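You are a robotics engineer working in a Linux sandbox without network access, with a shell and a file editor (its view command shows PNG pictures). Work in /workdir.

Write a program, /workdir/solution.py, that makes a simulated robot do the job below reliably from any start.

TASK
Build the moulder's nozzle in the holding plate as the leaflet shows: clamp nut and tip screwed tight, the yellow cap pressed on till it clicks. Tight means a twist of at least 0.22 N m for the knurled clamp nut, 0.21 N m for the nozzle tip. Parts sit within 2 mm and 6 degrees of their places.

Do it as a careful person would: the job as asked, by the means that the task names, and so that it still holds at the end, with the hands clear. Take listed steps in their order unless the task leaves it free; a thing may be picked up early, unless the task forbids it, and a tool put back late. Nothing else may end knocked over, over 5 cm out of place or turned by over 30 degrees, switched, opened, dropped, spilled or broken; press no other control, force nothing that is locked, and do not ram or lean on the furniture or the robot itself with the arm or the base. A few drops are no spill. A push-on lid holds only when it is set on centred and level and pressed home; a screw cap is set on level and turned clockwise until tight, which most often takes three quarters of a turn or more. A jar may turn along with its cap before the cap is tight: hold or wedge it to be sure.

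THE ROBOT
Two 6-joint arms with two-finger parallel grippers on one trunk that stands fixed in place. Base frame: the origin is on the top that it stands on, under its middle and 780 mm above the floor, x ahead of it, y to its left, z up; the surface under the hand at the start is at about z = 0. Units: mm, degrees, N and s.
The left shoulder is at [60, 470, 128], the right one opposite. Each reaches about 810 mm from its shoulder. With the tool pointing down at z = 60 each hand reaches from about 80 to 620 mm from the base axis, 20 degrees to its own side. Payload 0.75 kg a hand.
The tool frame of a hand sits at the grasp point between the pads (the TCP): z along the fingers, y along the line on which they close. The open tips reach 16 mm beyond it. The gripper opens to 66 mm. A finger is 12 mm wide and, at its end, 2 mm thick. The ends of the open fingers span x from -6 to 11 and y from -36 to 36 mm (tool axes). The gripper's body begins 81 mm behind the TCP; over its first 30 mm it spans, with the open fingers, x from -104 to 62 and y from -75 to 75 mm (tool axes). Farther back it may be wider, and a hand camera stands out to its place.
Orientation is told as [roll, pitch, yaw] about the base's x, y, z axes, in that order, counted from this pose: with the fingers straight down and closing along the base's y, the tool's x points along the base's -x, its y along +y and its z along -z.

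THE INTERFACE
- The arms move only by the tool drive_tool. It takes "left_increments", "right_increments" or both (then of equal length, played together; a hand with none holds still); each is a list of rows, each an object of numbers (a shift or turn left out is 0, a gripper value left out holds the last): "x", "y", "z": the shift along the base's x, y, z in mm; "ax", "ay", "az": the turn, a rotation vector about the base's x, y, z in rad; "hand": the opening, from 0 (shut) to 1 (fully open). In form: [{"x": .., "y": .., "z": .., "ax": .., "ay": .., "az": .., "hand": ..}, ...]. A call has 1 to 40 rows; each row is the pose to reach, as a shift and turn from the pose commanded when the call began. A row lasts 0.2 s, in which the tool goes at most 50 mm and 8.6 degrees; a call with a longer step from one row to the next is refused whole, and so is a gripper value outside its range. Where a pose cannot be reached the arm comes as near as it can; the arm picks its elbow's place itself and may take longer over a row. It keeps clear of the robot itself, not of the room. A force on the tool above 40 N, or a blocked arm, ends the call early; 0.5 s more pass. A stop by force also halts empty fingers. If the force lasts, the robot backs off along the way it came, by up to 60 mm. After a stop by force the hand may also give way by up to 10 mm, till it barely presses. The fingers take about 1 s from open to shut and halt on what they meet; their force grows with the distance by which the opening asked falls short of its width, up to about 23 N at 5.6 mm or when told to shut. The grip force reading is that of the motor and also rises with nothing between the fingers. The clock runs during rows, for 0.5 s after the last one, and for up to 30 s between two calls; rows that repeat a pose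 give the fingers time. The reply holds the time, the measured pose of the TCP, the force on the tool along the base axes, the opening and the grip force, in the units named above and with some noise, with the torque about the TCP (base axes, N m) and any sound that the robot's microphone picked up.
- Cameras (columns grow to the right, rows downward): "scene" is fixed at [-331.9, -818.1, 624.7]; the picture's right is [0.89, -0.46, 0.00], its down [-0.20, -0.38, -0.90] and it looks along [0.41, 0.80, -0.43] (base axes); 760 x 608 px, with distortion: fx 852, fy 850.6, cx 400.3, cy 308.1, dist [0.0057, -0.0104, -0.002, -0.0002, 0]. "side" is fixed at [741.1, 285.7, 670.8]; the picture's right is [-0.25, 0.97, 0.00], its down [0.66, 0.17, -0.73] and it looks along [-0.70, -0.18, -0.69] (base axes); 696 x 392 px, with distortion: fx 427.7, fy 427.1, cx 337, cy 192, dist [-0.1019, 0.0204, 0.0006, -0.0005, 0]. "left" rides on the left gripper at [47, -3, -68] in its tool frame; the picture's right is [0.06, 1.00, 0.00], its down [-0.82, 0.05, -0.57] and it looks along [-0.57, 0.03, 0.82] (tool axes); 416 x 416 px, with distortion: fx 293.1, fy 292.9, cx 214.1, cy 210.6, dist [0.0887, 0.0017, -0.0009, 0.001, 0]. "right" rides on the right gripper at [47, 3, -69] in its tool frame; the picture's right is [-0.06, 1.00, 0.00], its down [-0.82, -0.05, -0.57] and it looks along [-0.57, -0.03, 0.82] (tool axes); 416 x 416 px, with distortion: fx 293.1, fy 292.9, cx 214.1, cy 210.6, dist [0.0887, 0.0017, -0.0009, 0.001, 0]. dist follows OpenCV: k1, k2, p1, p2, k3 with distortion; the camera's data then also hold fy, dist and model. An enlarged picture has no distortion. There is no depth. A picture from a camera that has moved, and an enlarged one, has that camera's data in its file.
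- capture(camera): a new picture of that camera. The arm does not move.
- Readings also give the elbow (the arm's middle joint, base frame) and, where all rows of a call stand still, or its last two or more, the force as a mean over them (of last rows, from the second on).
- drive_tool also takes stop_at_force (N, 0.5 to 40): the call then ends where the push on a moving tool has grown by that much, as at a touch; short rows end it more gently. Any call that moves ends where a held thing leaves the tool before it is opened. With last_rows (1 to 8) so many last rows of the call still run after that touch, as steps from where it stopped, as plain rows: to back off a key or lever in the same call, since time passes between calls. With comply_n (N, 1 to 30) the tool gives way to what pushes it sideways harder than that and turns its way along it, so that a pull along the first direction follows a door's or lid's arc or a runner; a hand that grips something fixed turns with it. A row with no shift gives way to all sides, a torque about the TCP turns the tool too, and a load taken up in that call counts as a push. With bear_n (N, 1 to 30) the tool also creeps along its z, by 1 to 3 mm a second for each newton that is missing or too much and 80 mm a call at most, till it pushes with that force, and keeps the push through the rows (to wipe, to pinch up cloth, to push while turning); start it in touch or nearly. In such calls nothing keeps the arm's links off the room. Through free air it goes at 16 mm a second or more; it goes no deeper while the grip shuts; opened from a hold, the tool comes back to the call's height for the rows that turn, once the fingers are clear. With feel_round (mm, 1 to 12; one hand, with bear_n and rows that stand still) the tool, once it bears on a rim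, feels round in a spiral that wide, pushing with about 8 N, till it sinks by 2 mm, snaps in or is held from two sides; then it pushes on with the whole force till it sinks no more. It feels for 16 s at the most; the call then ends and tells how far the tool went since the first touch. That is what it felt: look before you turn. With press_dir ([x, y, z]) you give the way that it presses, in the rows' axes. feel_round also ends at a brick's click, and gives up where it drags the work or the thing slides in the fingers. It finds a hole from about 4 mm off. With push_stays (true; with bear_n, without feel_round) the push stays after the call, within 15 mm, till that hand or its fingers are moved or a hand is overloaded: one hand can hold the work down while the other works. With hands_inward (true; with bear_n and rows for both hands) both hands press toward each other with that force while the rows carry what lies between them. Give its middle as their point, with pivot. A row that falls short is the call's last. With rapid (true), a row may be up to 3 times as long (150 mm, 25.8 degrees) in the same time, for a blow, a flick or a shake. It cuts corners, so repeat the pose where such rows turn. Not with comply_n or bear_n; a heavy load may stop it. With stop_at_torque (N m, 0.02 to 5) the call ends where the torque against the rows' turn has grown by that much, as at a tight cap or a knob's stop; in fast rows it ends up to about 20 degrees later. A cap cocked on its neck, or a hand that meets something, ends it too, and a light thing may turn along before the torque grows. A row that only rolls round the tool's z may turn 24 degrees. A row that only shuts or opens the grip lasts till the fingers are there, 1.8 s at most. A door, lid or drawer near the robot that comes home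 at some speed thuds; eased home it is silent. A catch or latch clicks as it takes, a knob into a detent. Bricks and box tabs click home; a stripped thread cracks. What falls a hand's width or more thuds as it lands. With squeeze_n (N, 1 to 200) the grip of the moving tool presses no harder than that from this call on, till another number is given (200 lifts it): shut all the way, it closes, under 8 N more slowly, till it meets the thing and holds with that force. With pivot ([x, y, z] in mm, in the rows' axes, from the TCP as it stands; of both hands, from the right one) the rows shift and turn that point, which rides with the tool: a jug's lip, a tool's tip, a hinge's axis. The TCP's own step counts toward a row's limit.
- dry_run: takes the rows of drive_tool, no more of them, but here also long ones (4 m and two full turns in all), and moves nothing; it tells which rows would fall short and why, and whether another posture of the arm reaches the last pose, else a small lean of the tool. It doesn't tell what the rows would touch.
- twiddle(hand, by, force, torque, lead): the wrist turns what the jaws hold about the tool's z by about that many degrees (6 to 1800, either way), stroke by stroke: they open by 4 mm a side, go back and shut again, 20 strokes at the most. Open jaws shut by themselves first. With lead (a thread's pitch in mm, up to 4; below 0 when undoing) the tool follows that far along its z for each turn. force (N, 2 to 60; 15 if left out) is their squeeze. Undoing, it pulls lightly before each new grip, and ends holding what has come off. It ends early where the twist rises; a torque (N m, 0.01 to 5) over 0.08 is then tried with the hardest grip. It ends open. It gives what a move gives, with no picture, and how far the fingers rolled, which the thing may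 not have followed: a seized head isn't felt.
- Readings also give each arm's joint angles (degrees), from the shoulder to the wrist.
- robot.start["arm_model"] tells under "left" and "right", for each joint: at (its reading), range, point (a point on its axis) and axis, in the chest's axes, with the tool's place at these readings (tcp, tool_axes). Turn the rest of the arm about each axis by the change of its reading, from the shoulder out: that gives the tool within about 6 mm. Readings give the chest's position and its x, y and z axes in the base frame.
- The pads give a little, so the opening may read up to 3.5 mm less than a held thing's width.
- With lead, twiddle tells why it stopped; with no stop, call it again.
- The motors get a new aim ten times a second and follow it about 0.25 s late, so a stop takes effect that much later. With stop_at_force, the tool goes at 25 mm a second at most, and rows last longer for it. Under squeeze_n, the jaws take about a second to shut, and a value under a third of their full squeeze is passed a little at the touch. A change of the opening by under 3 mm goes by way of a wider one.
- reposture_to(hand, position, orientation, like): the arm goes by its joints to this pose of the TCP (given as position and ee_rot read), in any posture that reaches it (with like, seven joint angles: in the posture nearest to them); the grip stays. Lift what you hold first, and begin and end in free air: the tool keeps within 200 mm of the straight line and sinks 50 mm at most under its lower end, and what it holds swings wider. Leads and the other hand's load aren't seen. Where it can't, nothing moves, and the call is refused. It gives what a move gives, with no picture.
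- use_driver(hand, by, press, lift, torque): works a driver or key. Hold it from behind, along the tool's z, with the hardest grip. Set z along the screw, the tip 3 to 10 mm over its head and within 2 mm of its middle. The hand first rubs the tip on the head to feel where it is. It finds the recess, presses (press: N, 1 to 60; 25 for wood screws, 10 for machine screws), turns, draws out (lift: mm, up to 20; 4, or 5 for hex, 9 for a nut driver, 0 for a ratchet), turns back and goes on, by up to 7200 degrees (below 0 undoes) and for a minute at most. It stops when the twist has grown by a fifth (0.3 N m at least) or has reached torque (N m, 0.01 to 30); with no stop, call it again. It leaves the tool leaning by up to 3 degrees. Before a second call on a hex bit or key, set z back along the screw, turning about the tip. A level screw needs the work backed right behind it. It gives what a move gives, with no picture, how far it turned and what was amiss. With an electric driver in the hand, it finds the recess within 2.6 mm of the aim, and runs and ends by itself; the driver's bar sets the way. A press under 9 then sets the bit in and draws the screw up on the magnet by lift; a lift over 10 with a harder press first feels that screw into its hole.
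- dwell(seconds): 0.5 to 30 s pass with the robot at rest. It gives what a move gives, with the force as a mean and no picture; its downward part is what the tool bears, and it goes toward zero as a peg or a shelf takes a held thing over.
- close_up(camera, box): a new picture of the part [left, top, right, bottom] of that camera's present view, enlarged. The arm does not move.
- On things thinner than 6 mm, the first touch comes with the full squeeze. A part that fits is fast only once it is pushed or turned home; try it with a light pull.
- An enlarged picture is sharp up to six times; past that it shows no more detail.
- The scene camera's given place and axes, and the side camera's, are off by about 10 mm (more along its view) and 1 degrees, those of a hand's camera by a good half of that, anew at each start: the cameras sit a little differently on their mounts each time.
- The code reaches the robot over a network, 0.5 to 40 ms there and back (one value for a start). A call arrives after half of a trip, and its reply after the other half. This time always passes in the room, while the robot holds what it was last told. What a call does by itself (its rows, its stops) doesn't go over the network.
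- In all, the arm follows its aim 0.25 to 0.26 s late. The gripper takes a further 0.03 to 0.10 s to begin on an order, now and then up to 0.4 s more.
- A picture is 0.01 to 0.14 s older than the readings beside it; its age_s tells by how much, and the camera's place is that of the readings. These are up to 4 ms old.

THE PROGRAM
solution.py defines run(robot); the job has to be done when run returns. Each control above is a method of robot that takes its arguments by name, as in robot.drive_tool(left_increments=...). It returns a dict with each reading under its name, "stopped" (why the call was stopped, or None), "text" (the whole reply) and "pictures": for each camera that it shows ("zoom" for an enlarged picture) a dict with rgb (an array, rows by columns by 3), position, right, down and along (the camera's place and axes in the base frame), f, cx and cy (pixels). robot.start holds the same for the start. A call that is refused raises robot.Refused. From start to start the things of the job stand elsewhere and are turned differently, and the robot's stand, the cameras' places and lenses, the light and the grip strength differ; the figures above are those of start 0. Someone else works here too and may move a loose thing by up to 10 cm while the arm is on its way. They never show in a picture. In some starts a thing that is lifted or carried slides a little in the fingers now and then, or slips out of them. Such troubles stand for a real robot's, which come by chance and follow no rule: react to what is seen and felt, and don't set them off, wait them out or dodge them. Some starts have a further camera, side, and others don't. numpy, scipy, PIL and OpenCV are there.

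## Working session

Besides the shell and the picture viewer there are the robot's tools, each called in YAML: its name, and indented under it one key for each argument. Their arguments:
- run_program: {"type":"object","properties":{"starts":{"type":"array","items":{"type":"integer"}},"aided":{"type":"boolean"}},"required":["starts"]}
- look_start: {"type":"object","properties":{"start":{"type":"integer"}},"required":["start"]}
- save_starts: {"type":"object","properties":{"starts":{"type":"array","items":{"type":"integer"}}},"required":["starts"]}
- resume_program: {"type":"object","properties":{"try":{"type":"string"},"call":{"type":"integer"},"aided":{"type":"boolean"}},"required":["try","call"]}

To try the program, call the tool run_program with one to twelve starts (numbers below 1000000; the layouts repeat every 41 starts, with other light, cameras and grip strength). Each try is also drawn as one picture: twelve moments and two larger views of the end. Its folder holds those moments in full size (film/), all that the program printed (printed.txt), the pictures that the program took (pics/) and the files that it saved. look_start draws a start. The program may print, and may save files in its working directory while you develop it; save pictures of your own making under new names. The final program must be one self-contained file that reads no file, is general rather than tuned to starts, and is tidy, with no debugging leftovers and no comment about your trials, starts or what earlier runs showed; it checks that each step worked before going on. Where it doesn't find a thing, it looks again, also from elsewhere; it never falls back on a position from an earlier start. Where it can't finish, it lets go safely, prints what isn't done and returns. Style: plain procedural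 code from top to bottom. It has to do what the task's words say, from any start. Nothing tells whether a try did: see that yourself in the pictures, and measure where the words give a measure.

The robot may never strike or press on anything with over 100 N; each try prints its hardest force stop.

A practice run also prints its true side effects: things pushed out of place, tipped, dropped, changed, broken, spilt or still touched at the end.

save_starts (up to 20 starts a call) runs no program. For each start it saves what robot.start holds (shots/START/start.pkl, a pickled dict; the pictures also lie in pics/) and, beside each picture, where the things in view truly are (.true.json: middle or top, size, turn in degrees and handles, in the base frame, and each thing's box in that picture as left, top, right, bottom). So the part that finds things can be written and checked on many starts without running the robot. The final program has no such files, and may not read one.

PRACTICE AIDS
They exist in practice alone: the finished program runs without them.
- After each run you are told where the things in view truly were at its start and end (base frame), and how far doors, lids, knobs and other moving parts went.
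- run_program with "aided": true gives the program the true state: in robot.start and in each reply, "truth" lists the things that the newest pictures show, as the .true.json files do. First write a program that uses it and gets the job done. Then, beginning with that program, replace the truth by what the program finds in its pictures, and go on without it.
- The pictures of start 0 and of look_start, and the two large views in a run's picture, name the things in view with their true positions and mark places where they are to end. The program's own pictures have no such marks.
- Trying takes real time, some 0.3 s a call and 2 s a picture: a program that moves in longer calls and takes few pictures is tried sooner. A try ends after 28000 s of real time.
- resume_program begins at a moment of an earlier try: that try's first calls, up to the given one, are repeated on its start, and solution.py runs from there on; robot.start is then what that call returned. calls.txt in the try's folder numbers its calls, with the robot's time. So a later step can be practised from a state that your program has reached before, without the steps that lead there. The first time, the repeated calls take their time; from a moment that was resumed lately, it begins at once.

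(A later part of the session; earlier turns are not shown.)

```bash
cd /workdir && cat src/15_shapes.py src/20_pictures.py src/25_fitting.py
```

```text
# ---------------------------------------------------------------- the parts, drawn from the foot up


def turned(outer, inner=(), hexagon=False):
    """A round or hexagonal piece; outer and inner list (width, height) pairs. A hexagon has a corner along y."""
    outer, inner = (np.array(profile, float).reshape(-1, 2) * [0.5, 1] for profile in (outer, inner))
    return SimpleNamespace(outer=outer, inner=inner, hexagon=hexagon, box=None)


def block(low, high):
    return SimpleNamespace(box=np.array([low, high], float))


def depth_in(pieces, points):
    """About how far points lie inside the pieces; negative outside."""
    x, y, z = np.moveaxis(points, -1, 0)
    deepest = np.full(z.shape, -1e3)
    for piece in pieces:
        if piece.box is not None:
            depth = np.minimum(points - piece.box[0], piece.box[1] - points).min(-1)
        else:
            r = np.maximum(abs(x), abs(x) / 2 + abs(y) * 0.866) if piece.hexagon else np.hypot(x, y)
            radii, heights = piece.outer.T
            depth = np.minimum(np.interp(z, heights, radii) - r, np.minimum(z - heights[0], heights[-1] - z))
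            if len(piece.inner):
                depth = np.minimum(depth, r - np.interp(z, *piece.inner.T[::-1], left=-99))
        deepest = np.maximum(deepest, depth)
    return deepest


def along(a, b, spacing=2.0):
    """Rows of a point and the direction there, along a straight edge."""
    count = int(np.clip(length(b - a) / spacing, 1, 30))
    return np.c_[a + np.outer((np.arange(count) + 0.5) / count, b - a), np.tile(unit(b - a), (count, 1))]


def around(radius, height, angles):
    return np.c_[radius * np.cos(angles), radius * np.sin(angles), np.full(len(angles), height)]


def evenly(count):
    return np.arange(count) * 2 * np.pi / count


def sharp_edges(piece):
    if piece.box is not None:
        corners = np.array(list(product(*piece.box.T)))
        return [along(a, b) for a, b in combinations(corners, 2) if np.count_nonzero(a - b) == 1]
    edges = []
    for profile in piece.outer, piece.inner:
        if piece.hexagon:
            rims = [around(r / 0.866, z, evenly(6) + np.pi / 2) for r, z in profile]
            edges += [along(a, b) for rim in rims for a, b in zip(rim, np.roll(rim, 1, 0))]
            edges += [along(a, b) for low, high in zip(rims, rims[1:]) for a, b in zip(low, high)]
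        else:
            edges += [np.c_[around(r, z, evenly(40)), around(1, 0, evenly(40) + np.pi / 2)] for r, z in profile]
    return edges


def outline(kind, eye):
    """The edges of a kind of thing, with the flanks that its round pieces show to an eye in its own frame."""
    edges = [kind.edges]
    for piece in kind.pieces:
        if piece.box is None and not piece.hexagon:
            for (r0, z0), (r1, z1) in zip(piece.outer, piece.outer[1:]):
                cosine = (r0 + (r1 - r0) * (eye[2] - z0) / max(z1 - z0, 0.1)) / (length(eye[:2]) + 1e-6)
                if z1 - z0 > 3 and abs(cosine) < 1:
                    angles = heading(eye) + np.arccos(cosine) * np.array([-1, 1])
                    edges += [along(a, b, 1.5) for a, b in zip(around(r0, z0, angles), around(r1, z1, angles))]
    return np.concatenate(edges)


def new_kind(name, colour, *pieces, period=0, grips=()):
    """A kind of thing, with points on its edges, just under its skin and just outside it.

    period is the turn about its axis, in degrees, after which it looks the same; 0 for round things.
    grips are the heights at which it may be gripped, the best first."""
    kind = SimpleNamespace(name=name, colour=colour, pieces=pieces, period=period * DEG, grips=grips)
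    for piece in pieces:
        piece.edges = np.concatenate(sharp_edges(piece))
    kind.edges = np.concatenate([piece.edges for piece in pieces])
    low, high = kind.edges[:, :3].min(0), kind.edges[:, :3].max(0)
    kind.height, kind.radius, kind.middle = high[2], high[0], Z * high[2] / 2
    kind.size = length(kind.edges[:, :3] - kind.middle).max()
    points = CHANCE.uniform(low - 8, high + 8, (20000, 3))
    kind.core = points[depth_in(pieces[:1] if colour != "steel" else pieces, points) > 0.8][:90]
    kind.halo = points[abs(depth_in(pieces, points) + 5) < 2][:90]
    return kind


def new_thing(kind, pose):
    return SimpleNamespace(kind=kind, pose=pose)


def middle_of(thing):
    return to_world(thing.pose, thing.kind.middle)


def turned_to(thing, axes):
    """The thing's pose with other axes and the same middle."""
    return middle_of(thing) - axes @ thing.kind.middle, axes


def lowest(kind, pose):
    return to_world(pose, kind.edges[:, :3])[:, 2].min()


def gaps(things, points):
    """About how far points are from the nearest of the things, up to 60 mm; negative inside."""
    nearest = np.full(points.shape[:-1], 60.0)
    squares = np.einsum("...i,...i", points, points)
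    for thing in things:
        middle = middle_of(thing)
        near = squares - points @ (2 * middle) < (thing.kind.size + 60) ** 2 - middle @ middle
        if near.any():
            nearest[near] = np.minimum(nearest[near], -depth_in(thing.kind.pieces, to_local(thing.pose, points[near])))
    return nearest


def ring(width, height, bore, bevel=1.0):
    return turned([(width, 0), (width, height)], [(bore, bevel), (bore, height - bevel), (bore + 2 * bevel, height)])


PLATE = new_kind("holding plate", "brass", turned([(52.5, 20), (52.5, 32)], [(33.2, 20), (33.2, 30.5), (36.2, 32)], True),
                 block((-70, -55, 0), (70, 55, 20)), period=180)
BODY = new_kind("nozzle body", "steel",
                turned([(28, 18), (28, 96), (27, 96), (27, 110), (23, 110), (23, 127.2), (21.4, 128)], [(17.2, 127), (19.1, 128)]),
                turned([(32, 0), (32, 18)], hexagon=True), period=60, grips=(104, 84, 60))
FILTER = new_kind("melt filter", "brass", turned([(13.8, 0), (16, 1.1), (16, 14.9), (13.8, 16)]), grips=(11,))
ELEMENT = new_kind("mixing element", "steel", turned([(14, 0), (16, 1), (16, 17), (14, 18)], [(12.6, 17.9)]), grips=(12,))
INSULATOR = new_kind("insulating ring", "white", ring(42, 9, 29), grips=(6.5,))
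BAND = new_kind("heater band", "brass", ring(40, 20, 29), block((-8, 19, 3), (8, 28, 17)), period=360, grips=(12,))
SENSOR = new_kind("sensor ring", "green", ring(38, 9, 29), block((-2.7, 18, 2.5), (2.7, 29, 6.5)), period=360, grips=(6.5,))
NUT = new_kind("knurled clamp nut", "black", turned([(45.2, 0), (45.2, 11), (43.2, 12)], [(27, 1), (27, 11), (29, 12)]),
               grips=(7,))
SEAL = new_kind("copper sealing ring", "copper", ring(30, 8, 23.8, 0.8), grips=(6,))
TIP = new_kind("nozzle tip", "steel", turned([(32, 0), (32, 16)], hexagon=True),
               turned([(30, 16), (19, 26), (12, 26), (12, 34), (8, 36)], [(3, 35.9)]), period=60, grips=(8,))
CAP = new_kind("tip cap", "yellow", turned([(18, 0), (18, 14), (16, 15)]), grips=(8,))
MATS = new_kind("mats", "blue", block((0, -284, 0), (218, -100.5, 8)), block((0, 96.5, 0), (218, 284, 8)))
FURNITURE = new_kind("furniture", "", block((243, -196, 0), (284, -148, 4)), block((251, -184, 0), (277, -158, 80)),
                     block((256, -215, 70), (350, -125, 95)), block((265, -215, 95), (350, -125, 165)),
                     block((26, -700, 0), (300, -302, 35)), block((297, -560, 0), (500, -215, 90)),
                     block((320, -560, 90), (500, -215, 170)), block((108, 300, 0), (272, 560, 64)),
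                     block((285, 297, 0), (500, 600, 30)))
LEAFLET = new_kind("leaflet", "", block((0, -110, 0), (60, 297, 308)))
TRUNK = new_kind("trunk", "", turned([(104, 0), (104, 47)]), block((-40, -39, 47), (40, 39, 75)), turned([(64, 75), (64, 105)]))
MAST = new_kind("mast", "", turned([(56, 0), (56, 600)]))
ARM_BASE = new_kind("arm's base", "", turned([(224, 0), (224, 20), (160, 22), (160, 180)]))
KINDS = [PLATE, BODY, FILTER, ELEMENT, INSULATOR, BAND, SENSOR, NUT, SEAL, TIP, CAP]


# ---------------------------------------------------------------- pictures


def camera_pose(picture):
    u, _, v = np.linalg.svd(np.array([picture["right"], picture["down"], picture["along"]]).T)
    return np.array(picture["position"]), u @ v


def new_view(arm, picture):
    rgb = np.ascontiguousarray(picture["rgb"], np.uint8)
    f, cx, cy = picture["f"], picture["cx"], picture["cy"]
    if "dist" in picture:
        lens = np.array([[f, 0, cx], [0, picture["fy"], cy], [0, 0, 1]])
        maps = cv2.initUndistortRectifyMap(lens, np.array(picture["dist"], float), None,
                                           np.array([[f, 0, cx], [0, f, cy], [0, 0, 1]]), rgb.shape[1::-1], cv2.CV_32F)
        rgb = cv2.remap(rgb, *maps, cv2.INTER_CUBIC, borderMode=cv2.BORDER_REPLICATE)
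    view = SimpleNamespace(arm=arm, q=arm.q, opening=arm.opening, rgb=rgb, f=f, centre=np.array([cx, cy]), distances=None)
    place_view(view)
    view.free = past_fingers(view, 0.6)
    return view


def place_view(view):
    view.tool = arm_pose(view.arm, view.q + joint_error(view.arm.errors, view.q))
    view.pose = chain(view.tool, view.arm.mount)


def wide_view(job, arm):
    return new_view(arm, job.robot.capture(camera=arm.side)["pictures"][arm.side])


def close_view(job, arm, point, radius):
    """An enlarged picture of what lies within radius of a point."""
    lens = arm.lens
    size = min(lens["rgb"].shape[:2])
    local = to_local(chain(tool_pose(arm), arm.mount), point)
    depth = max(local[2], 10.0)
    half = np.clip(lens["f"] * radius * length(local) / depth ** 2, size / 12, size / 2)
    middle = np.clip(local[:2] / depth * lens["f"] + [lens["cx"], lens["cy"]], half, size - half)
    box = np.r_[middle - half, middle + half].round().astype(int).tolist()
    return new_view(arm, job.robot.close_up(camera=arm.side, box=box)["pictures"]["zoom"])


def project(view, points):
    local = to_local(view.pose, points)
    return local[..., :2] / np.maximum(local[..., 2:], 1.0) * view.f + view.centre


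def sight_lines(view, pixels):
    """Unit directions, in the camera's axes, of the lines of sight through pixels."""
    flat = (pixels - view.centre) / view.f
    return unit(np.concatenate([flat, np.ones_like(flat[..., :1])], -1))


def sample(image, pixels):
    """The image's values at pixels (any shape by 2), between pixels too."""
    flat = pixels.reshape(-1, 2).astype(np.float32)
    grid = np.concatenate([flat, np.zeros((256 - len(flat) % 256, 2), np.float32)]).reshape(-1, 256, 2)
    values = cv2.remap(image, grid, None, cv2.INTER_LINEAR, borderMode=cv2.BORDER_REPLICATE)
    return values.reshape(-1, *image.shape[2:])[:len(flat)].reshape(pixels.shape[:-1] + image.shape[2:])


def in_frame(view, pixels, margin=5):
    return np.all((pixels > margin) & (pixels < np.array(view.rgb.shape[1::-1]) - 1 - margin), -1)


# ---------------------------------------------------------------- fitting drawings to pictures

DIRECTIONS = 12


def past(view, clouds):
    """A mask of the pixels that are left free by convex things, each given as a cloud of points."""
    mask = np.ones(view.rgb.shape[:2], np.uint8)
    for cloud in clouds:
        corners = project(view, cloud[to_local(view.pose, cloud)[:, 2] > 4])
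        if len(corners):
            cv2.fillPoly(mask, [cv2.convexHull(corners.astype(np.int32))], 0)
    return mask


def past_fingers(view, margin):
    return past(view, to_world(view.tool, finger_points(view.opening, np.array([-margin, 55, 85]), margin)))


def edge_distances(view):
    """For each direction, how far every pixel is from an edge that runs that way, in quarter pixels."""
    if view.distances is None:
        smooth = cv2.GaussianBlur(np.sqrt(view.rgb.astype(np.float32) + 10), (0, 0), 0.7 if view.f < 400 else 1.3)
        dx, dy = (cv2.Sobel(smooth, cv2.CV_32F, *order) * 100 for order in ((1, 0), (0, 1)))
        channel = (dx ** 2 + dy ** 2).argmax(-1)[..., None]
        dx, dy = (np.take_along_axis(d, channel, -1)[..., 0] for d in (dx, dy))
        grain = np.percentile(np.hypot(dx, dy), 35) + 3
        edges = cv2.Canny(dx.astype(np.int16), dy.astype(np.int16), 2.5 * grain, 4 * grain, L2gradient=True) > 0
        runs = np.arctan2(dx, -dy)
        maps = [cv2.distanceTransform(np.uint8(~(edges & (abs(wrap(runs - angle, np.pi)) < 17 * DEG))), cv2.DIST_L2, 5)
                for angle in evenly(DIRECTIONS) / 2]
        view.distances = np.uint8(np.minimum(maps, 63) * 4)
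    return view.distances


def in_sight(view, points, things):
    """Which points lie in the picture and are hidden neither by the fingers nor by the things."""
    pixels = project(view, points)
    seen = in_frame(view, pixels) & (sample(view.free, pixels) > 0)
    lines = unit(view.pose[0] - points)
    for thing in things:
        near = seen & (length(np.cross(middle_of(thing) - points, lines)) < thing.kind.size)
        if near.any():
            steps = np.r_[np.arange(0.8, 25, 1.5), np.arange(26, 150, 6)] if thing.kind.colour else np.arange(12, 200, 16)
            rays = to_local(thing.pose, points[near])[:, None] + (lines[near] @ thing.pose[1])[:, None] * steps[:, None]
            seen[near] = depth_in(thing.kind.pieces, rays).max(1) < 0.08
    return seen


def seen_edges(view, kind, pose, others):
    """The points of a thing's edges that a view shows, in the thing's frame, and their directions in the picture."""
    edges = outline(kind, to_local(pose, view.pose[0]))
    edges = edges[in_sight(view, to_world(pose, edges[:, :3]), [new_thing(kind, pose), *others])]
    run = project(view, to_world(pose, edges[:, :3] + 0.1 * edges[:, 3:])) - project(view, to_world(pose, edges[:, :3]))
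    return edges[:, :3], np.round(heading(run.T) / np.pi * DIRECTIONS).astype(int) % DIRECTIONS


def edge_shares(kind, places, turns, views, others, tolerance):
    """For poses close to the first, the share of a drawing that lies on edges of the right direction in the views."""
    total, count = np.zeros(len(places)), 0
    for view in views:
        points, directions = seen_edges(view, kind, (places[0], turns[0]), others)
        if len(points):
            points = points @ turns.transpose(0, 2, 1) + places[:, None]
            pixel = length(points[0].mean(0) - view.pose[0]) / view.f
            worth = 1 / (1 + (np.arange(256, dtype=np.float32) / 4 / max(tolerance / pixel, 1.0)) ** 2)
            at = np.clip(project(view, points) + 0.5, 0, len(view.rgb) - 1).astype(np.int32)
            total += worth[edge_distances(view)[directions, at[..., 1], at[..., 0]]].sum(1)
            count += len(directions)
    return total / max(count, 30)


def fit(kind, pose, views, spread, axes=np.eye(3), others=(), tolerance=0.15, crowd=300, rounds=14):
    """The pose near a given one at which a drawing best matches the views, and the share of it that does.

    spread tells how far it may shift along and turn about the given axes, in mm and degrees."""
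    spread = np.array(spread) * [1, 1, 1, DEG, DEG, DEG]
    mean, scatter = np.zeros(6), np.eye(6)
    for k, leeway in enumerate(np.geomspace(max(0.3 * spread[:3].max(), tolerance), tolerance / 2, rounds)):
        trials = np.r_[[mean], CHANCE.multivariate_normal(mean, scatter, crowd * (3 if k == 0 else 1))]
        turns = Rotation.from_rotvec((trials * spread)[:, 3:] @ axes.T).as_matrix() @ pose[1]
        places = to_world(pose, kind.middle) + (trials * spread)[:, :3] @ axes.T - turns @ kind.middle
        shares = edge_shares(kind, places, turns, views, others, max(leeway, tolerance))
        order = np.argsort(0.002 * (trials ** 2).sum(1) - shares)[:crowd // 10]
        steps = trials[order] - mean
        mean, scatter = trials[order].mean(0), 0.8 * steps.T @ steps / len(steps) + 0.1 * scatter
    return (places[order[0]], turns[order[0]]), shares[order[0]]
```

```bash
cd /workdir && cat src/30_calibration.py src/40_finding.py
```

```text
# ---------------------------------------------------------------- self-calibration

MAT_TOP = 8.0
MAP_CORNER, MAP_SHAPE = np.array([-60.0, -440.0]), (560, 1060)


def map_points(level):
    """The points of the bench map, one to a millimetre, at a height."""
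    cells = np.indices(MAP_SHAPE).transpose(1, 2, 0) + MAP_CORNER
    return np.dstack([cells, np.broadcast_to(level, MAP_SHAPE)]).astype(np.float32)


def top_view(view, points):
    """The view as seen from straight above, and where it shows the bench."""
    pixels = project(view, points).astype(np.float32)
    near = length(points - view.pose[0]) < 1.6 * view.pose[0][2]
    shown = cv2.remap(past_fingers(view, 3.0), pixels, None, cv2.INTER_NEAREST) > 0
    return cv2.remap(view.rgb, pixels, None, cv2.INTER_CUBIC), shown & near & in_frame(view, pixels)


def is_blue(rgb):
    r, g, b = np.moveaxis(rgb.astype(np.float32), -1, 0)
    return (b > 1.35 * r + 6) & (b > 1.08 * g)


def landmarks(view, points):
    rgb, shown = top_view(view, points)
    grey = cv2.cvtColor(rgb, cv2.COLOR_RGB2GRAY)
    sift = cv2.SIFT_create(contrastThreshold=0.02, enable_precise_upscale=True)
    found = sift.detect(grey, cv2.erode(shown.astype(np.uint8), np.ones((13, 13))))
    found = [cv2.KeyPoint(*at, size, 0) for at, size in {(k.pt, k.size) for k in found if k.size < 16}]
    if len(found) < 8:
        return None
    found, looks = sift.compute(grey, found)
    at = np.array([k.pt for k in found])
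    places = np.c_[at[:, ::-1] + MAP_CORNER, np.full(len(at), MAT_TOP)]
    on_mat = sample(cv2.blur(is_blue(rgb).astype(np.float32), (15, 15)), at) > 0.4
    return SimpleNamespace(places=places, looks=looks, on_mat=on_mat, lines=sight_lines(view, project(view, places)))


def shared_landmarks(views, gate):
    """Rows of: two views, a landmark's line of sight in each, and whether it seems printed on a mat."""
    points = map_points(MAT_TOP)
    marks = [landmarks(view, points) for view in views]
    rows = [np.zeros((0, 9))]
    for (i, a), (j, b) in combinations([(i, m) for i, m in enumerate(marks) if m], 2):
        unlike = np.where(cdist(a.places, b.places) < gate, cdist(a.looks, b.looks), 400.0)
        best = unlike.argmin(1)
        first, second = np.sort(unlike, 1)[:, :2].T
        sure = np.flatnonzero((first < 0.75 * second) & (first < 220) & (unlike.argmin(0)[best] == np.arange(len(best))))
        if len(sure) >= 5:
            sure = sure[np.linspace(0, len(sure) - 1, min(len(sure), 50)).astype(int)]
            rows.append(np.c_[np.tile([i, j], (len(sure), 1)), a.lines[sure], b.lines[best[sure]], a.on_mat[sure]])
    return np.concatenate(rows)


def landmark_gaps(views, shared):
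    """By how much the two lines of sight to each landmark miss each other, in space and at the mats' height."""
    places, axes = (np.array([view.pose[k] for view in views]) for k in (0, 1))
    i, j = shared[:, :2].T.astype(int)
    a, b = np.einsum("nij,nj->ni", axes[i], shared[:, 2:5]), np.einsum("nij,nj->ni", axes[j], shared[:, 5:8])
    flat = places[i] + a * (MAT_TOP - places[i, 2:]) / a[:, 2:] - places[j] - b * (MAT_TOP - places[j, 2:]) / b[:, 2:]
    base = places[j] - places[i]
    return np.sum(flat * unit(np.cross(base, a + b)), 1), flat[:, :2]


def calibrate(job, views):
    """Find the joints' errors and the cameras' mounts from landmarks that several views share."""
    spread = np.tile(np.r_[np.array([1.5, 2, 2, 3, 2, 2, 2, 2]) * DEG, 3.5, 3.5, 9, np.full(3, 0.5 * DEG)], 2)

    def adopt(guess):
        for arm, values in zip(job.arms, (guess * spread).reshape(2, -1)):
            arm.errors = values[:8]
            arm.mount = chain(arm.given_mount, (values[8:11], turn(values[11:])))
        for view in views:
            place_view(view)

    def misfit(guess):
        adopt(guess)
        spatial, flat = landmark_gaps(views, shared)
        return np.r_[spatial * weight * ~printed, (flat * (weight * printed)[:, None]).ravel(), guess]

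    guess = np.zeros(len(spread))
    adopt(guess)
    for gate, scales in ((110, (20, 10, 5, 2.5)), (30, (2, 1, 0.7))):
        shared = shared_landmarks(views, gate)
        for scale in scales:
            spatial, flat = landmark_gaps(views, shared)
            printed = (shared[:, 8] > 0) & (length(flat) < 3 * scale)
            weight = 1 / np.hypot(scale, np.where(printed, length(flat), spatial))
            guess = least_squares(misfit, guess, max_nfev=4).x
            adopt(guess)
    return printed.sum() > 100 and np.median(length(flat[printed])) < 1.5


# ---------------------------------------------------------------- finding things

CELL = 3.0
POSSIBLE, SURE = 0.12, 0.33
MAT_COLOUR = np.array([0.58, 0.77, 1.04])
# Bounds on log(red / green), log(blue / green) and log(green), with the colours balanced on the mats.
COLOURS = {
    "steel": [((-0.11, -0.09, -1.6), (0.07, 0.15, 9)), ((-0.11, -0.09, -0.6), (0.07, 0.15, 9))],
    "black": [((-0.14, -0.09, -9), (0.07, 0.18, -0.25))],
    "white": [((-0.08, -0.13, -0.3), (0.08, 0.08, 9)), ((-0.08, -0.13, 0.2), (0.08, -0.01, 9))],
    "brass": [((0.08, -1.1, -9), (0.33, -0.38, 9)), ((0.08, -0.85, -9), (0.3, -0.42, 9))],
    "yellow": [((0.05, -9, -9), (0.4, -0.7, 9)), ((0.05, -9, -9), (0.4, -0.88, 9))],
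    "green": [((-9, -9, -9), (-0.3, -0.12, 9))],
    "copper": [((0.25, -0.4, -9), (9, 0.1, 9)), ((0.35, -0.9, -9), (9, 0.1, 9))],
}


def find_bench(job, views):
    """Find the two blue mats, lay out the furniture by them, and balance each camera's colours on them."""
    points, votes = map_points(MAT_TOP), np.zeros(MAP_SHAPE, np.float32)
    for view in views:
        rgb, shown = top_view(view, points)
        votes += shown * (is_blue(rgb) - 0.5)
    corner = np.array([-20, -304, 4])
    pattern = depth_in(MATS.pieces, np.indices((258, 608, 1)).transpose(1, 2, 3, 0)[:, :, 0] + corner) > 0
    at = cv2.minMaxLoc(cv2.matchTemplate(np.sign(votes), np.float32(pattern - 0.5), cv2.TM_CCORR))[3]
    guess = np.r_[MAP_CORNER + at[::-1] - corner[:2], 0], np.eye(3)
    pose, share = fit(MATS, guess, views, (3, 3, 0, 0, 0, 1), tolerance=0.6, crowd=100, rounds=8)
    job.mats = new_thing(MATS, pose)
    job.fixed = [new_thing(FURNITURE, pose), new_thing(LEAFLET, chain(pose, (219 * X, turn(Y * 29.7 * DEG)))),
                 new_thing(TRUNK, (0 * Z, np.eye(3))), new_thing(MAST, (80 * Z, turn(-Y * 22 * DEG)))]
    for arm in job.arms:
        job.fixed.append(new_thing(ARM_BASE, (arm.shoulder * [1, 1, 0], np.eye(3))))
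        blue = np.concatenate([view.rgb[is_blue(view.rgb)] for view in views if view.arm is arm])
        arm.balance = MAT_COLOUR / (np.median(blue, 0) + 3)
    return share > 0.3


def standing(job, *without):
    """All that is known to stand on the bench."""
    return [thing for thing in job.fixed + job.built + job.loose if all(thing is not other for other in without)]


def ground(job, points):
    """The height of the bench or the mat under points."""
    return MAT_TOP * (depth_in(MATS.pieces, to_local(job.mats.pose, points) * [1, 1, 0] + 4 * Z) > 0)


def colour_mask(view, colour):
    """From 0 to 1 for each pixel: how well it has a colour."""
    r, g, b = np.moveaxis(np.log((cv2.GaussianBlur(view.rgb, (0, 0), 0.8) + 3.0) * view.arm.balance), -1, 0)
    hues = np.dstack([r - g, b - g, g])
    return np.mean([np.all((hues > low) & (hues < high), -1) for low, high in COLOURS[colour]], 0).astype(np.float32)


def colour_volume(views, colour, top, others):
    """For each cell of the space over the bench, the share of views in which it has a colour that no other thing explains."""
    total = np.zeros((int(top / CELL), int(MAP_SHAPE[0] / CELL), int(MAP_SHAPE[1] / CELL), 2), np.float32)
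    for view in views:
        steep = -sight_lines(view, np.indices(view.rgb.shape[:2]).T) @ view.pose[1][2]
        mask = colour_mask(view, colour)
        unexplained = past(view, [to_world(thing.pose, piece.edges[:, :3]) for thing in others for piece in thing.kind.pieces])
        weight = np.float32(past_fingers(view, 2.0) * np.clip(steep - 0.5, 0, 1) * np.maximum(unexplained, 0.5 - 0.46 * (mask > 0)))
        layers = np.dstack([mask * weight, weight])
        lens = np.array([[view.f, 0, view.centre[0]], [0, view.f, view.centre[1]], [0, 0, 1]]) @ view.pose[1].T
        for k in range(min(len(total), int(view.pose[0][2] / CELL) - 10)):
            warp = lens @ np.c_[CELL * Y, CELL * X, np.r_[MAP_CORNER, k * CELL] - view.pose[0]]
            total[k] += cv2.warpPerspective(layers, warp, total.shape[2:0:-1], flags=cv2.INTER_LINEAR | cv2.WARP_INVERSE_MAP)
    return np.ascontiguousarray(np.moveaxis((total[..., 0] + 0.08) / (total[..., 1] + 0.3), 0, -1))


def likely_poses(kind, views, others, count):
    """Rough poses at which a kind of thing would fill a patch of its colour, the best first."""
    volume = colour_volume(views, kind.colour, 2 * kind.size + 30 if kind is not PLATE else 50, others)
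    origin = np.r_[MAP_CORNER, 0]
    blurred = cv2.blur(volume, (int(min(kind.size, 30) / CELL * 3),) * 2)
    cells = np.argwhere((volume > 0.4) & (volume > blurred + 0.1))
    cells = cells[(gaps(others, cells * CELL + origin) > 1) & (cells[:, 1] * CELL + origin[1] < 570)]
    if not len(cells):
        return []

    def worth(places, turns):
        points = np.r_[kind.core, kind.halo] @ turns.transpose(0, 2, 1) + places[:, None]
        at = np.clip((points - origin) / CELL + 0.5, 0, np.array(volume.shape) - 1).astype(np.int32)
        values, split = volume[at[..., 0], at[..., 1], at[..., 2]], len(kind.core)
        foot = points[:, :split, 2].min(1) - kind.core[:, 2].min()
        return values[:, :split].mean(1) - 0.8 * values[:, split:].mean(1) - np.interp(foot, (-20, -1, 9, 35, 90), (0.6, 0, 0, 0.2, 1))

    odds = (volume - blurred)[tuple(cells.T)].astype(float) ** 3
    seeds = CHANCE.choice(cells, 12000, p=odds / odds.sum()) * CELL + origin
    tilts = CHANCE.choice([0, 0, 0, 20, 40, 70, 90, 90, 110, 180], len(seeds)) * DEG * (kind is not PLATE)
    turns = Rotation.from_euler("zxz", np.c_[CHANCE.uniform(0, 7, len(seeds)), tilts, CHANCE.uniform(0, 7, len(seeds))]).as_matrix()
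    places = seeds - np.einsum("nij,nj->ni", turns, CHANCE.choice(kind.core, len(seeds)))
    scores, found = worth(places, turns), []
    middles = places + turns @ kind.middle
    for _ in range(3 * count):
        best = scores.argmax()
        middle, axes = middles[best], turns[best]
        for scale in np.geomspace(1, 0.25, 8):
            steps = np.r_[np.zeros((1, 6)), CHANCE.normal(0, scale, (200, 6))]
            tried = Rotation.from_rotvec(steps[:, 3:] * 0.2 * (Z if kind is PLATE else 1)).as_matrix() @ axes
            values = worth(middle + 4 * steps[:, :3] - tried @ kind.middle, tried)
            middle, axes = middle + 4 * steps[values.argmax(), :3], tried[values.argmax()]
        scores[np.minimum(length(middles - middle), length(middles - middles[best])) < 15] = -9
        found.append((values.max(), middle, axes))
    kept = []
    for value, middle, axes in sorted(found, key=lambda entry: -entry[0]):
        if value > 0.1 and all(length(middle - middle_of(other)) > 14 for other in kept):
            kept.append(new_thing(kind, (middle - axes @ kind.middle, axes)))
    return kept[:count]


def best_views(views, point, others, count=4):
    seeing = [view for view in views if in_sight(view, point + 6 * np.r_[np.eye(3), -np.eye(3)], others).sum() >= 4]
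    return sorted(seeing, key=lambda view: length(view.pose[0] - point) / view.f)[:count]


def colour_share(thing, views, others):
    points = to_world(thing.pose, thing.kind.core)
    values = [sample(colour_mask(view, thing.kind.colour), project(view, points))[in_sight(view, points, others)] for view in views]
    return np.concatenate([[0.0], *values]).mean()


def make_out(job, thing, views, tolerance):
    """Settle how a roughly placed thing stands or lies. Tells how well it then matches the views."""
    kind, rough, others = thing.kind, thing.pose[1], standing(job, thing)

    def best_of(attitudes, shift, keep):
        tried = [fit(kind, turned_to(thing, axes), views, (shift,) * 3 + (3, 3, 3), others=others, tolerance=0.5 + shift / 4,
                     crowd=60, rounds=2) for axes in attitudes]
        sway = min(6, 150 / kind.size)
        tried = [fit(kind, pose, views, (1.2, 1.2, 1.5, sway, sway, sway if kind.period else 0), pose[1], others, tolerance, 120, 9)
                 for pose, _ in sorted(tried, key=lambda entry: -entry[1])[:keep]]
        return max(tried, key=lambda entry: entry[1])

    directions = [Z] if kind is PLATE else [rough[:, 2], -rough[:, 2], Z]
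    if kind.size < 40:
        directions += [-Z, *around(0.34, 0.94, evenly(5)), *around(1, 0, evenly(12 if kind is TIP else 9))]
    thing.pose, share = best_of([swing(rough[:, 2], direction) @ rough for direction in directions], 2.5 + kind.size / 30, 3)
    if kind.period:
        thing.pose, share = best_of([thing.pose[1] @ turn(Z * spin) for spin in np.arange(0, kind.period - 0.1, 12 * DEG)], 0.7, 2)
    beside = thing.pose[0] + np.r_[[0 * Z], around(4, 0, evenly(12)), around(7, 0, evenly(12))]
    clutter = edge_shares(kind, beside, np.array([thing.pose[1]] * len(beside)), views, others, tolerance)[1:].mean()
    points = to_world(thing.pose, kind.edges[:, :3])
    sunk = ground(job, points).min() - points[:, 2].min()
    return (share - clutter) * min(1.0, colour_share(thing, views, others) + 0.4) - 0.03 * max(sunk - 3.5, 0)


def spot(job, kind, views, count=1):
    """Things of a kind that the views show and that aren't known yet, the surest first."""
    found, others = [], standing(job)
    for thing in likely_poses(kind, views, others, count + 5):
        seeing = best_views(views, middle_of(thing), others)
        rivals = [other for other in found if length(middle_of(other) - middle_of(thing)) < 1.3 * kind.radius]
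        if seeing and all(other.share < SURE for other in rivals) and sum(other.share > SURE for other in found) < count:
            thing.share = make_out(job, thing, seeing, 0.5) - 0.08 / len(seeing)
            found = sorted(found + [thing], key=lambda other: -other.share)
    return [thing for k, thing in enumerate(found) if thing.share > POSSIBLE
            and all(length(middle_of(other) - middle_of(thing)) > kind.size for other in found[:k])]
```

```bash
cd /workdir && cat src/50_moving.py src/55_looking.py src/60_planning.py
```

```text
# ---------------------------------------------------------------- moving without touching


class Stuck(Exception):
    """The job can't go on."""


def grid(*axes):
    return np.array(list(product(*axes)), float)


FINGER_STATIONS = np.array([0, 3, 6, 10, 14, 19, 25, 32, 40, 50, 62, 75, 90.0])
HAND_POINTS = np.r_[grid((-45, -18, 9, 36, 62), np.linspace(-75, 75, 7), (-81, -111)), grid((-9, 0), (-9, 9), (-81,)),
                    grid((-104, -75), (-48, -24, 0, 24, 48), (-81, -111)), grid((62,), (-24, 0, 24), (-58,)),
                    grid((-120, -80, -40, 0, 45), (-45, 0, 45), (-125, -160))]
PARKED = {"left": (np.array([300.0, 500, 250]), hand_axes(0)), "right": (np.array([260.0, -470, 250]), hand_axes(0))}


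def clearances(job, arm, way, opening, others, load=None):
    """For each set of joint angles, the gap from the arm and its load to the things, and that to the bench."""
    local = np.r_[finger_points(opening, FINGER_STATIONS).reshape(-1, 3), HAND_POINTS]
    bulk = np.r_[np.tile(0.05 * FINGER_STATIONS, 8), np.full(len(HAND_POINTS), 6.0)]
    if load:
        local = np.r_[local, to_world(load.pose, np.r_[load.kind.edges[::6, :3], load.kind.core[::3]])]
    bulk = np.r_[bulk, np.zeros(len(local) - len(bulk)), np.full(6, 38.0)]
    points = []
    for q in way:
        place, axes = arm_pose(arm, q + joint_error(arm.errors, q))
        forearm = around(np.sin(q[1] + q[2]), np.cos(q[1] + q[2]), q[:1])
        points.append(np.r_[to_world((place, axes), local), place - HAND * axes[:, 2] - forearm * np.arange(0, 300, 50)[:, None]])
    points = np.array(points)
    return (gaps(others, points) - bulk).min(1), (np.minimum(points[..., 2], gaps([job.mats], points)) - bulk).min(1)


def effort(a, b):
    """About how many rows it takes from one set of joint angles to another."""
    return length((a - b) * [12, 12, 9, 6, 6, 6])


def route(job, arm, goal):
    """Joint angles that lead to a pose, over and around what stands on the bench; None if there is no way."""
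    ends, last = [tool_pose(arm), goal], readings_for(arm, goal)

    def room(way):
        return np.minimum(*clearances(job, arm, way, arm.opening, standing(job), arm.holds))

    def above(pose, reach):
        shift = Z * CHANCE.uniform(20, 220) + CHANCE.normal(0, reach, 3) * [1, 1, 0]
        return np.clip(readings_for(arm, shifted(pose, shift)), JOINT_LOW + 8 * DEG, JOINT_HIGH - 2 * DEG)

    options = [[arm.q, last]]
    for k in range(150):
        options.append([arm.q, *(above(end, k / 2) for end in (ends, ends, ends[:1], ends[1:])[k % 4]), last])
    at_ends = np.minimum(room([arm.q, last]) - 2, 5)
    for stops in sorted(options, key=lambda stops: sum(map(effort, stops, stops[1:])) + len(stops)):
        way = np.concatenate([np.linspace(a, b, int(2.5 * effort(a, b)) + 3) for a, b in zip(stops, stops[1:])])
        needed = [min(20, at_ends[0] + 7 * effort(arm.q, q), at_ends[1] + 7 * effort(q, last)) for q in way]
        if all(np.all(room(way[k::3]) > needed[k::3]) for k in range(3)):
            return [q for a, b in zip(stops, stops[1:]) for q in joint_way(arm, a, b)]
    return None


def go(job, arm, pose):
    """Take a hand to a pose in free air, with the other one out of the way. Tells whether it got there."""
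    for other in job.arms:
        if other is not arm and pose is not PARKED[arm.side] and not park(job, other):
            return False
    for _ in range(3):
        way = route(job, arm, pose)
        if way and follow(job, [(arm, way)]) and length(tool_pose(arm)[0] - pose[0]) < 15:
            return True
    return False


def park(job, arm):
    return length(tool_pose(arm)[0] - PARKED[arm.side][0]) < 30 or go(job, arm, PARKED[arm.side])


def strain(arm, *poses):
    """Nought for poses well within an arm's reach, one at its limit, and endless beyond."""
    room = min(joint_room(arm, pose) for pose in poses)
    return np.inf if room < 0 else max(0.0, 1 - room / (20 * DEG))


# ---------------------------------------------------------------- looking

# Places of the hands, with their yaw and pitch in degrees, from which they see the whole bench.
SURVEY = {
    "left": [(300, 230, 220, 0, 25), (150, 300, 220, 0, 30), (130, 150, 220, 0, 30), (170, 40, 200, 0, 25),
             (320, 90, 200, 0, 20), (340, 400, 220, -20, 25), (290, 470, 200, -70, 0), (310, 330, 200, -125, 0),
             (330, 260, 200, -180, 0), (230, 400, 190, -130, 0)],
    "right": [(300, -60, 195, 0, 20), (150, 0, 200, 0, 25), (130, -150, 220, 0, 30), (170, -300, 220, 0, 30),
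              (330, -310, 220, 0, 25), (340, -170, 220, 20, 25), (290, -200, 190, 70, 0), (310, -150, 200, 125, 0),
              (300, -120, 200, 180, 0), (230, -40, 190, 130, 0)],
}


def survey(job):
    views = []
    for stops in zip(*(SURVEY[arm.side] for arm in job.arms)):
        poses = [(np.array(stop[:3], float), hand_axes(stop[3] * DEG, stop[4] * DEG)) for stop in stops]
        follow(job, [(arm, joint_way(arm, arm.q, readings_for(arm, pose))) for arm, pose in zip(job.arms, poses)])
        views += [wide_view(job, arm) for arm in job.arms]
    return views


def look_at(job, point, side, distance, others, radius=8.0):
    """Bring a camera to where it sees a point, from near a given side. Returns its arm, or None."""
    options = []
    for arm, k in product(job.arms, range(500)):
        direction = unit(unit(side) + CHANCE.normal(0, 0.1 + k / 1000, 3))
        eye = point + direction * (distance + CHANCE.uniform(0, 110))
        axes = hand_axes(CHANCE.uniform(0, 2 * np.pi))
        axes = swing(axes @ arm.mount[1] @ [0, CHANCE.uniform(-0.35, 0.05), 1], -direction) @ axes
        pose = eye - axes @ arm.mount[0], axes
        cost = strain(arm, pose) + 4 * angle_between(direction, side) + length(eye - point) / 100
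        if cost < np.inf and axes[2, 2] < -0.4:
            options.append((cost + 0.06 * effort(arm.q, readings_for(arm, pose)), arm, pose, eye))
    for _, arm, pose, eye in sorted(options, key=lambda option: option[0]):
        line = np.linspace(point + 20 * unit(eye - point), eye, 25)
        if np.all(gaps(others, line) > np.linspace(radius, 0, 25)) and \
                min(clearances(job, arm, [readings_for(arm, pose)], FULL_OPENING, standing(job))) > 18 and go(job, arm, pose):
            if arm.opening < FULL_OPENING - 5:
                set_fingers(job, arm, FULL_OPENING)
            return arm
    return None


def close_views(job, thing, sides, margin=10.0):
    views, point = [], middle_of(thing)
    for side in sides:
        arm = look_at(job, point, side, 110 + 1.3 * thing.kind.size, standing(job, thing), 4.0)
        if arm:
            views.append(close_view(job, arm, point, thing.kind.size + margin))
    return views


def look_around(job, points):
    views = []
    for point in points:
        arm = look_at(job, point, Z - 0.2 * X + CHANCE.normal(0, 0.2, 3), 230, job.fixed, 0.0)
        if arm:
            views.append(wide_view(job, arm))
    return views


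def inspect(job, thing):
    """Look closely at a loose thing from two sides and settle its pose. Tells whether it is there."""
    axis = thing.pose[1][:, 2]
    side = 1.2 * unit(axis * [1, 1, 0]) if abs(axis[2]) < 0.6 and thing.kind is not BODY else 0.5 * Y
    views = close_views(job, thing, [Z + side, Z - side])
    thing.share = make_out(job, thing, views, 0.25) if views else 0
    thing.views = views
    return thing.share > POSSIBLE


# ---------------------------------------------------------------- choosing grips and places

PAD = np.array([2.8, 0.0, 12.0])
APPROACH = 36.0
HOVER = 20.0


def new_step(kind, mouth, seat, lead_in):
    """A part's foot enters at mouth and ends at seat, both above the body's foot, and is led in by lead_in at least."""
    return SimpleNamespace(kind=kind, mouth=mouth, seat=seat, lead_in=lead_in)


STEPS = [new_step(BODY, 12, 0, 12), new_step(FILTER, 128, 40, 3.5),
         *(new_step(ELEMENT, 128, 56 + 17.3 * k, 3.5) for k in range(4)),
         new_step(INSULATOR, 128, 18, 75), new_step(BAND, 128, 27, 75), new_step(BAND, 128, 47, 70),
         new_step(SENSOR, 128, 67, 55), new_step(BAND, 128, 76, 48), new_step(NUT, 128, 96, 26),
         new_step(SEAL, 128, 110, 12), new_step(TIP, 128, 118, 5), new_step(CAP, 154, 144.5, 9.5)]


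def grip_width(kind):
    return 28.0 if kind is BODY else 2 * kind.radius


def seat_pose(job, height, spin=0.0):
    """The pose of a part on the nozzle's axis. At no spin its terminal points away from the robot."""
    return job.nozzle[0] + Z * height, job.nozzle[1] @ turn(Z * spin)


def way_to_mount(job, arm, load, step):
    """The spin at which a hand can best mount its load, and how far it can lead it in; None if it can't."""
    def hand(spin, depth):
        return chain(seat_pose(job, step.mouth - depth, spin), inverse(load.pose))

    spins = {BODY.name: evenly(6), BAND.name: [0.0], SENSOR.name: [0.0]}.get(load.kind.name, evenly(18))
    costs = [strain(arm, hand(spin, -HOVER), hand(spin, step.lead_in)) + 0.2 * abs(readings_for(arm, hand(spin, 0))[3::2]).sum()
             for spin in spins]
    depths = np.linspace(step.lead_in, min(step.mouth - step.seat, 3 * step.lead_in), 8)
    for cost, spin in sorted(zip(costs, spins))[:5]:
        if cost < np.inf:
            way = [readings_for(arm, hand(spin, depth)) for depth in (-HOVER, 0, *depths)]
            free = np.minimum(*clearances(job, arm, way, grip_width(load.kind) + 4, standing(job, job.wanted))) > -0.3
            if free[:3].all():
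                return SimpleNamespace(cost=cost, spin=spin, depth=depths[np.cumprod(free).sum() - 3])
    return None


def free_spots(job, kind):
    """Level places with room around them that both arms reach well, the best first."""
    spots = grid(np.arange(100, 340, 12), np.arange(-130, 130, 12), (0,))
    spots[:, 2] = ground(job, spots)
    rims = spots[:, None] + around(kind.radius + 8, 0, evenly(12))
    level = np.all(ground(job, rims) == spots[:, 2:], 1)
    others = standing(job, job.wanted)
    room = gaps(others, rims + 5 * Z).min(1) + 0.3 * gaps(others, spots[:, None] + around(70, 60, evenly(12))).min(1)
    return spots[np.argsort(0.08 * length(spots - [170, 10, 0]) + CHANCE.normal(0, 1, len(spots)) - room - 100 * level)]


def way_to_set_down(job, arm, load):
    """Where a hand can stand its load up or, failing that, lay it down so that it can be stood up next time."""
    kind, others, options = load.kind, standing(job, job.wanted), []
    for rank, spot in enumerate(free_spots(job, kind)[:40:8]):
        for yaw, lean in product(evenly(12), (0, 90) if kind is BODY else (0, 9, 18, 90, 102)):
            back = -load.pose[1][2] * [1, 1, 0] + 1e-3 * X
            axes = turn(Z * yaw) @ turn(unit(np.cross(back, Z)) * lean * DEG)
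            place = spot - axes @ kind.middle
            pose = place + Z * (spot[2] - lowest(kind, (place, axes))), axes
            hand = chain(pose, inverse(load.pose))
            awkward = 4 + abs(axes[1, 2]) + axes[0, 2] if lean > 45 else lean / 12
            options.append((strain(arm, hand, shifted(hand, APPROACH * Z)) + awkward + 0.2 * rank, pose, hand))
    for cost, pose, hand in sorted((option for option in options if option[0] < np.inf), key=lambda option: option[0]):
        way = [readings_for(arm, shifted(hand, shift)) for shift in (0, HOVER * Z, -APPROACH * hand[1][:, 2])]
        beside, below = clearances(job, arm, way, grip_width(kind) + 14, others, load)
        if beside.min() > 6 and below.min() > -1:
            return SimpleNamespace(cost=cost, pose=pose, hand=hand)
    return None


def possible_grips(job, thing):
    """The ways in which either hand can get at a thing, the easiest first."""
    kind, grips = thing.kind, []
    slope = np.sin(tilt(thing.pose))
    level = heading(thing.pose[1][2]) if slope > 0.1 else 0.0
    spins = evenly(6) + np.pi / 2 if kind is TIP else evenly(24) + level
    for (rank, height), spin, lean in product(enumerate(kind.grips), spins, np.arange(-180, 180, 9) * DEG):
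        axes = hand_axes(spin, lean)
        local = Z * height - axes @ PAD, axes
        pose = chain(thing.pose, local)
        if -pose[1][2, 2] > 0.55 and abs(pose[1][2, 1]) < 0.4:
            for arm in job.arms:
                cost = strain(arm, pose, shifted(pose, -APPROACH * pose[1][:, 2])) + 2.5 * abs(lean) + 0.3 * rank
                cost += abs(pose[1][2, 1]) + (0.1 * abs(height - 58) * slope if kind is BODY else 0)
                if cost < np.inf:
                    cost += 0.015 * effort(arm.q, readings_for(arm, pose)) + CHANCE.uniform(0, 0.01 + 0.3 * job.setbacks)
                    grips.append(SimpleNamespace(arm=arm, pose=pose, load=new_thing(kind, inverse(local)), cost=cost,
                                                 sort=(arm.side, rank, lean, spin if kind.period else 0), room=-9))
    for arm, extra in product(job.arms, (18, 12, 7)):
        own = [grip for grip in grips if grip.arm is arm and grip.room < extra / 2]
        if own:
            way = [readings_for(arm, shifted(grip.pose, -back * grip.pose[1][:, 2])) for grip in own for back in (0, 16, APPROACH)]
            beside, below = (gap.reshape(-1, 3).min(1) for gap in clearances(job, arm, way, grip_width(kind) + extra, standing(job)))
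            for grip, room in zip(own, np.where(below > -0.7, np.minimum(beside, extra / 2), -9)):
                if room > grip.room:
                    grip.room, grip.opening = room, grip_width(kind) + extra
    for grip in grips:
        grip.cost += np.interp(grip.room, (-3, 0, 2, 5, 9), (20, 9, 3, 0.6, 0))
    return sorted((grip for grip in grips if grip.room > -3), key=lambda grip: grip.cost)


def choose_grip(job, thing, step):
    """The best grip from which a thing can be mounted, or else be set down in a better way."""
    grips = possible_grips(job, thing)
    best, least = None, np.inf
    for onward, detour in ((lambda grip: way_to_mount(job, grip.arm, grip.load, step), 0),
                           (lambda grip: way_to_set_down(job, grip.arm, grip.load), 3)):
        tried = set()
        for grip in grips:
            if grip.sort not in tried and grip.cost + detour < least and len(tried) < (10 if detour else 120):
                tried.add(grip.sort)
                way = onward(grip)
                if way and grip.cost + way.cost + detour < least:
                    best, least = grip, grip.cost + way.cost + detour
                    best.way = way
    return best
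```

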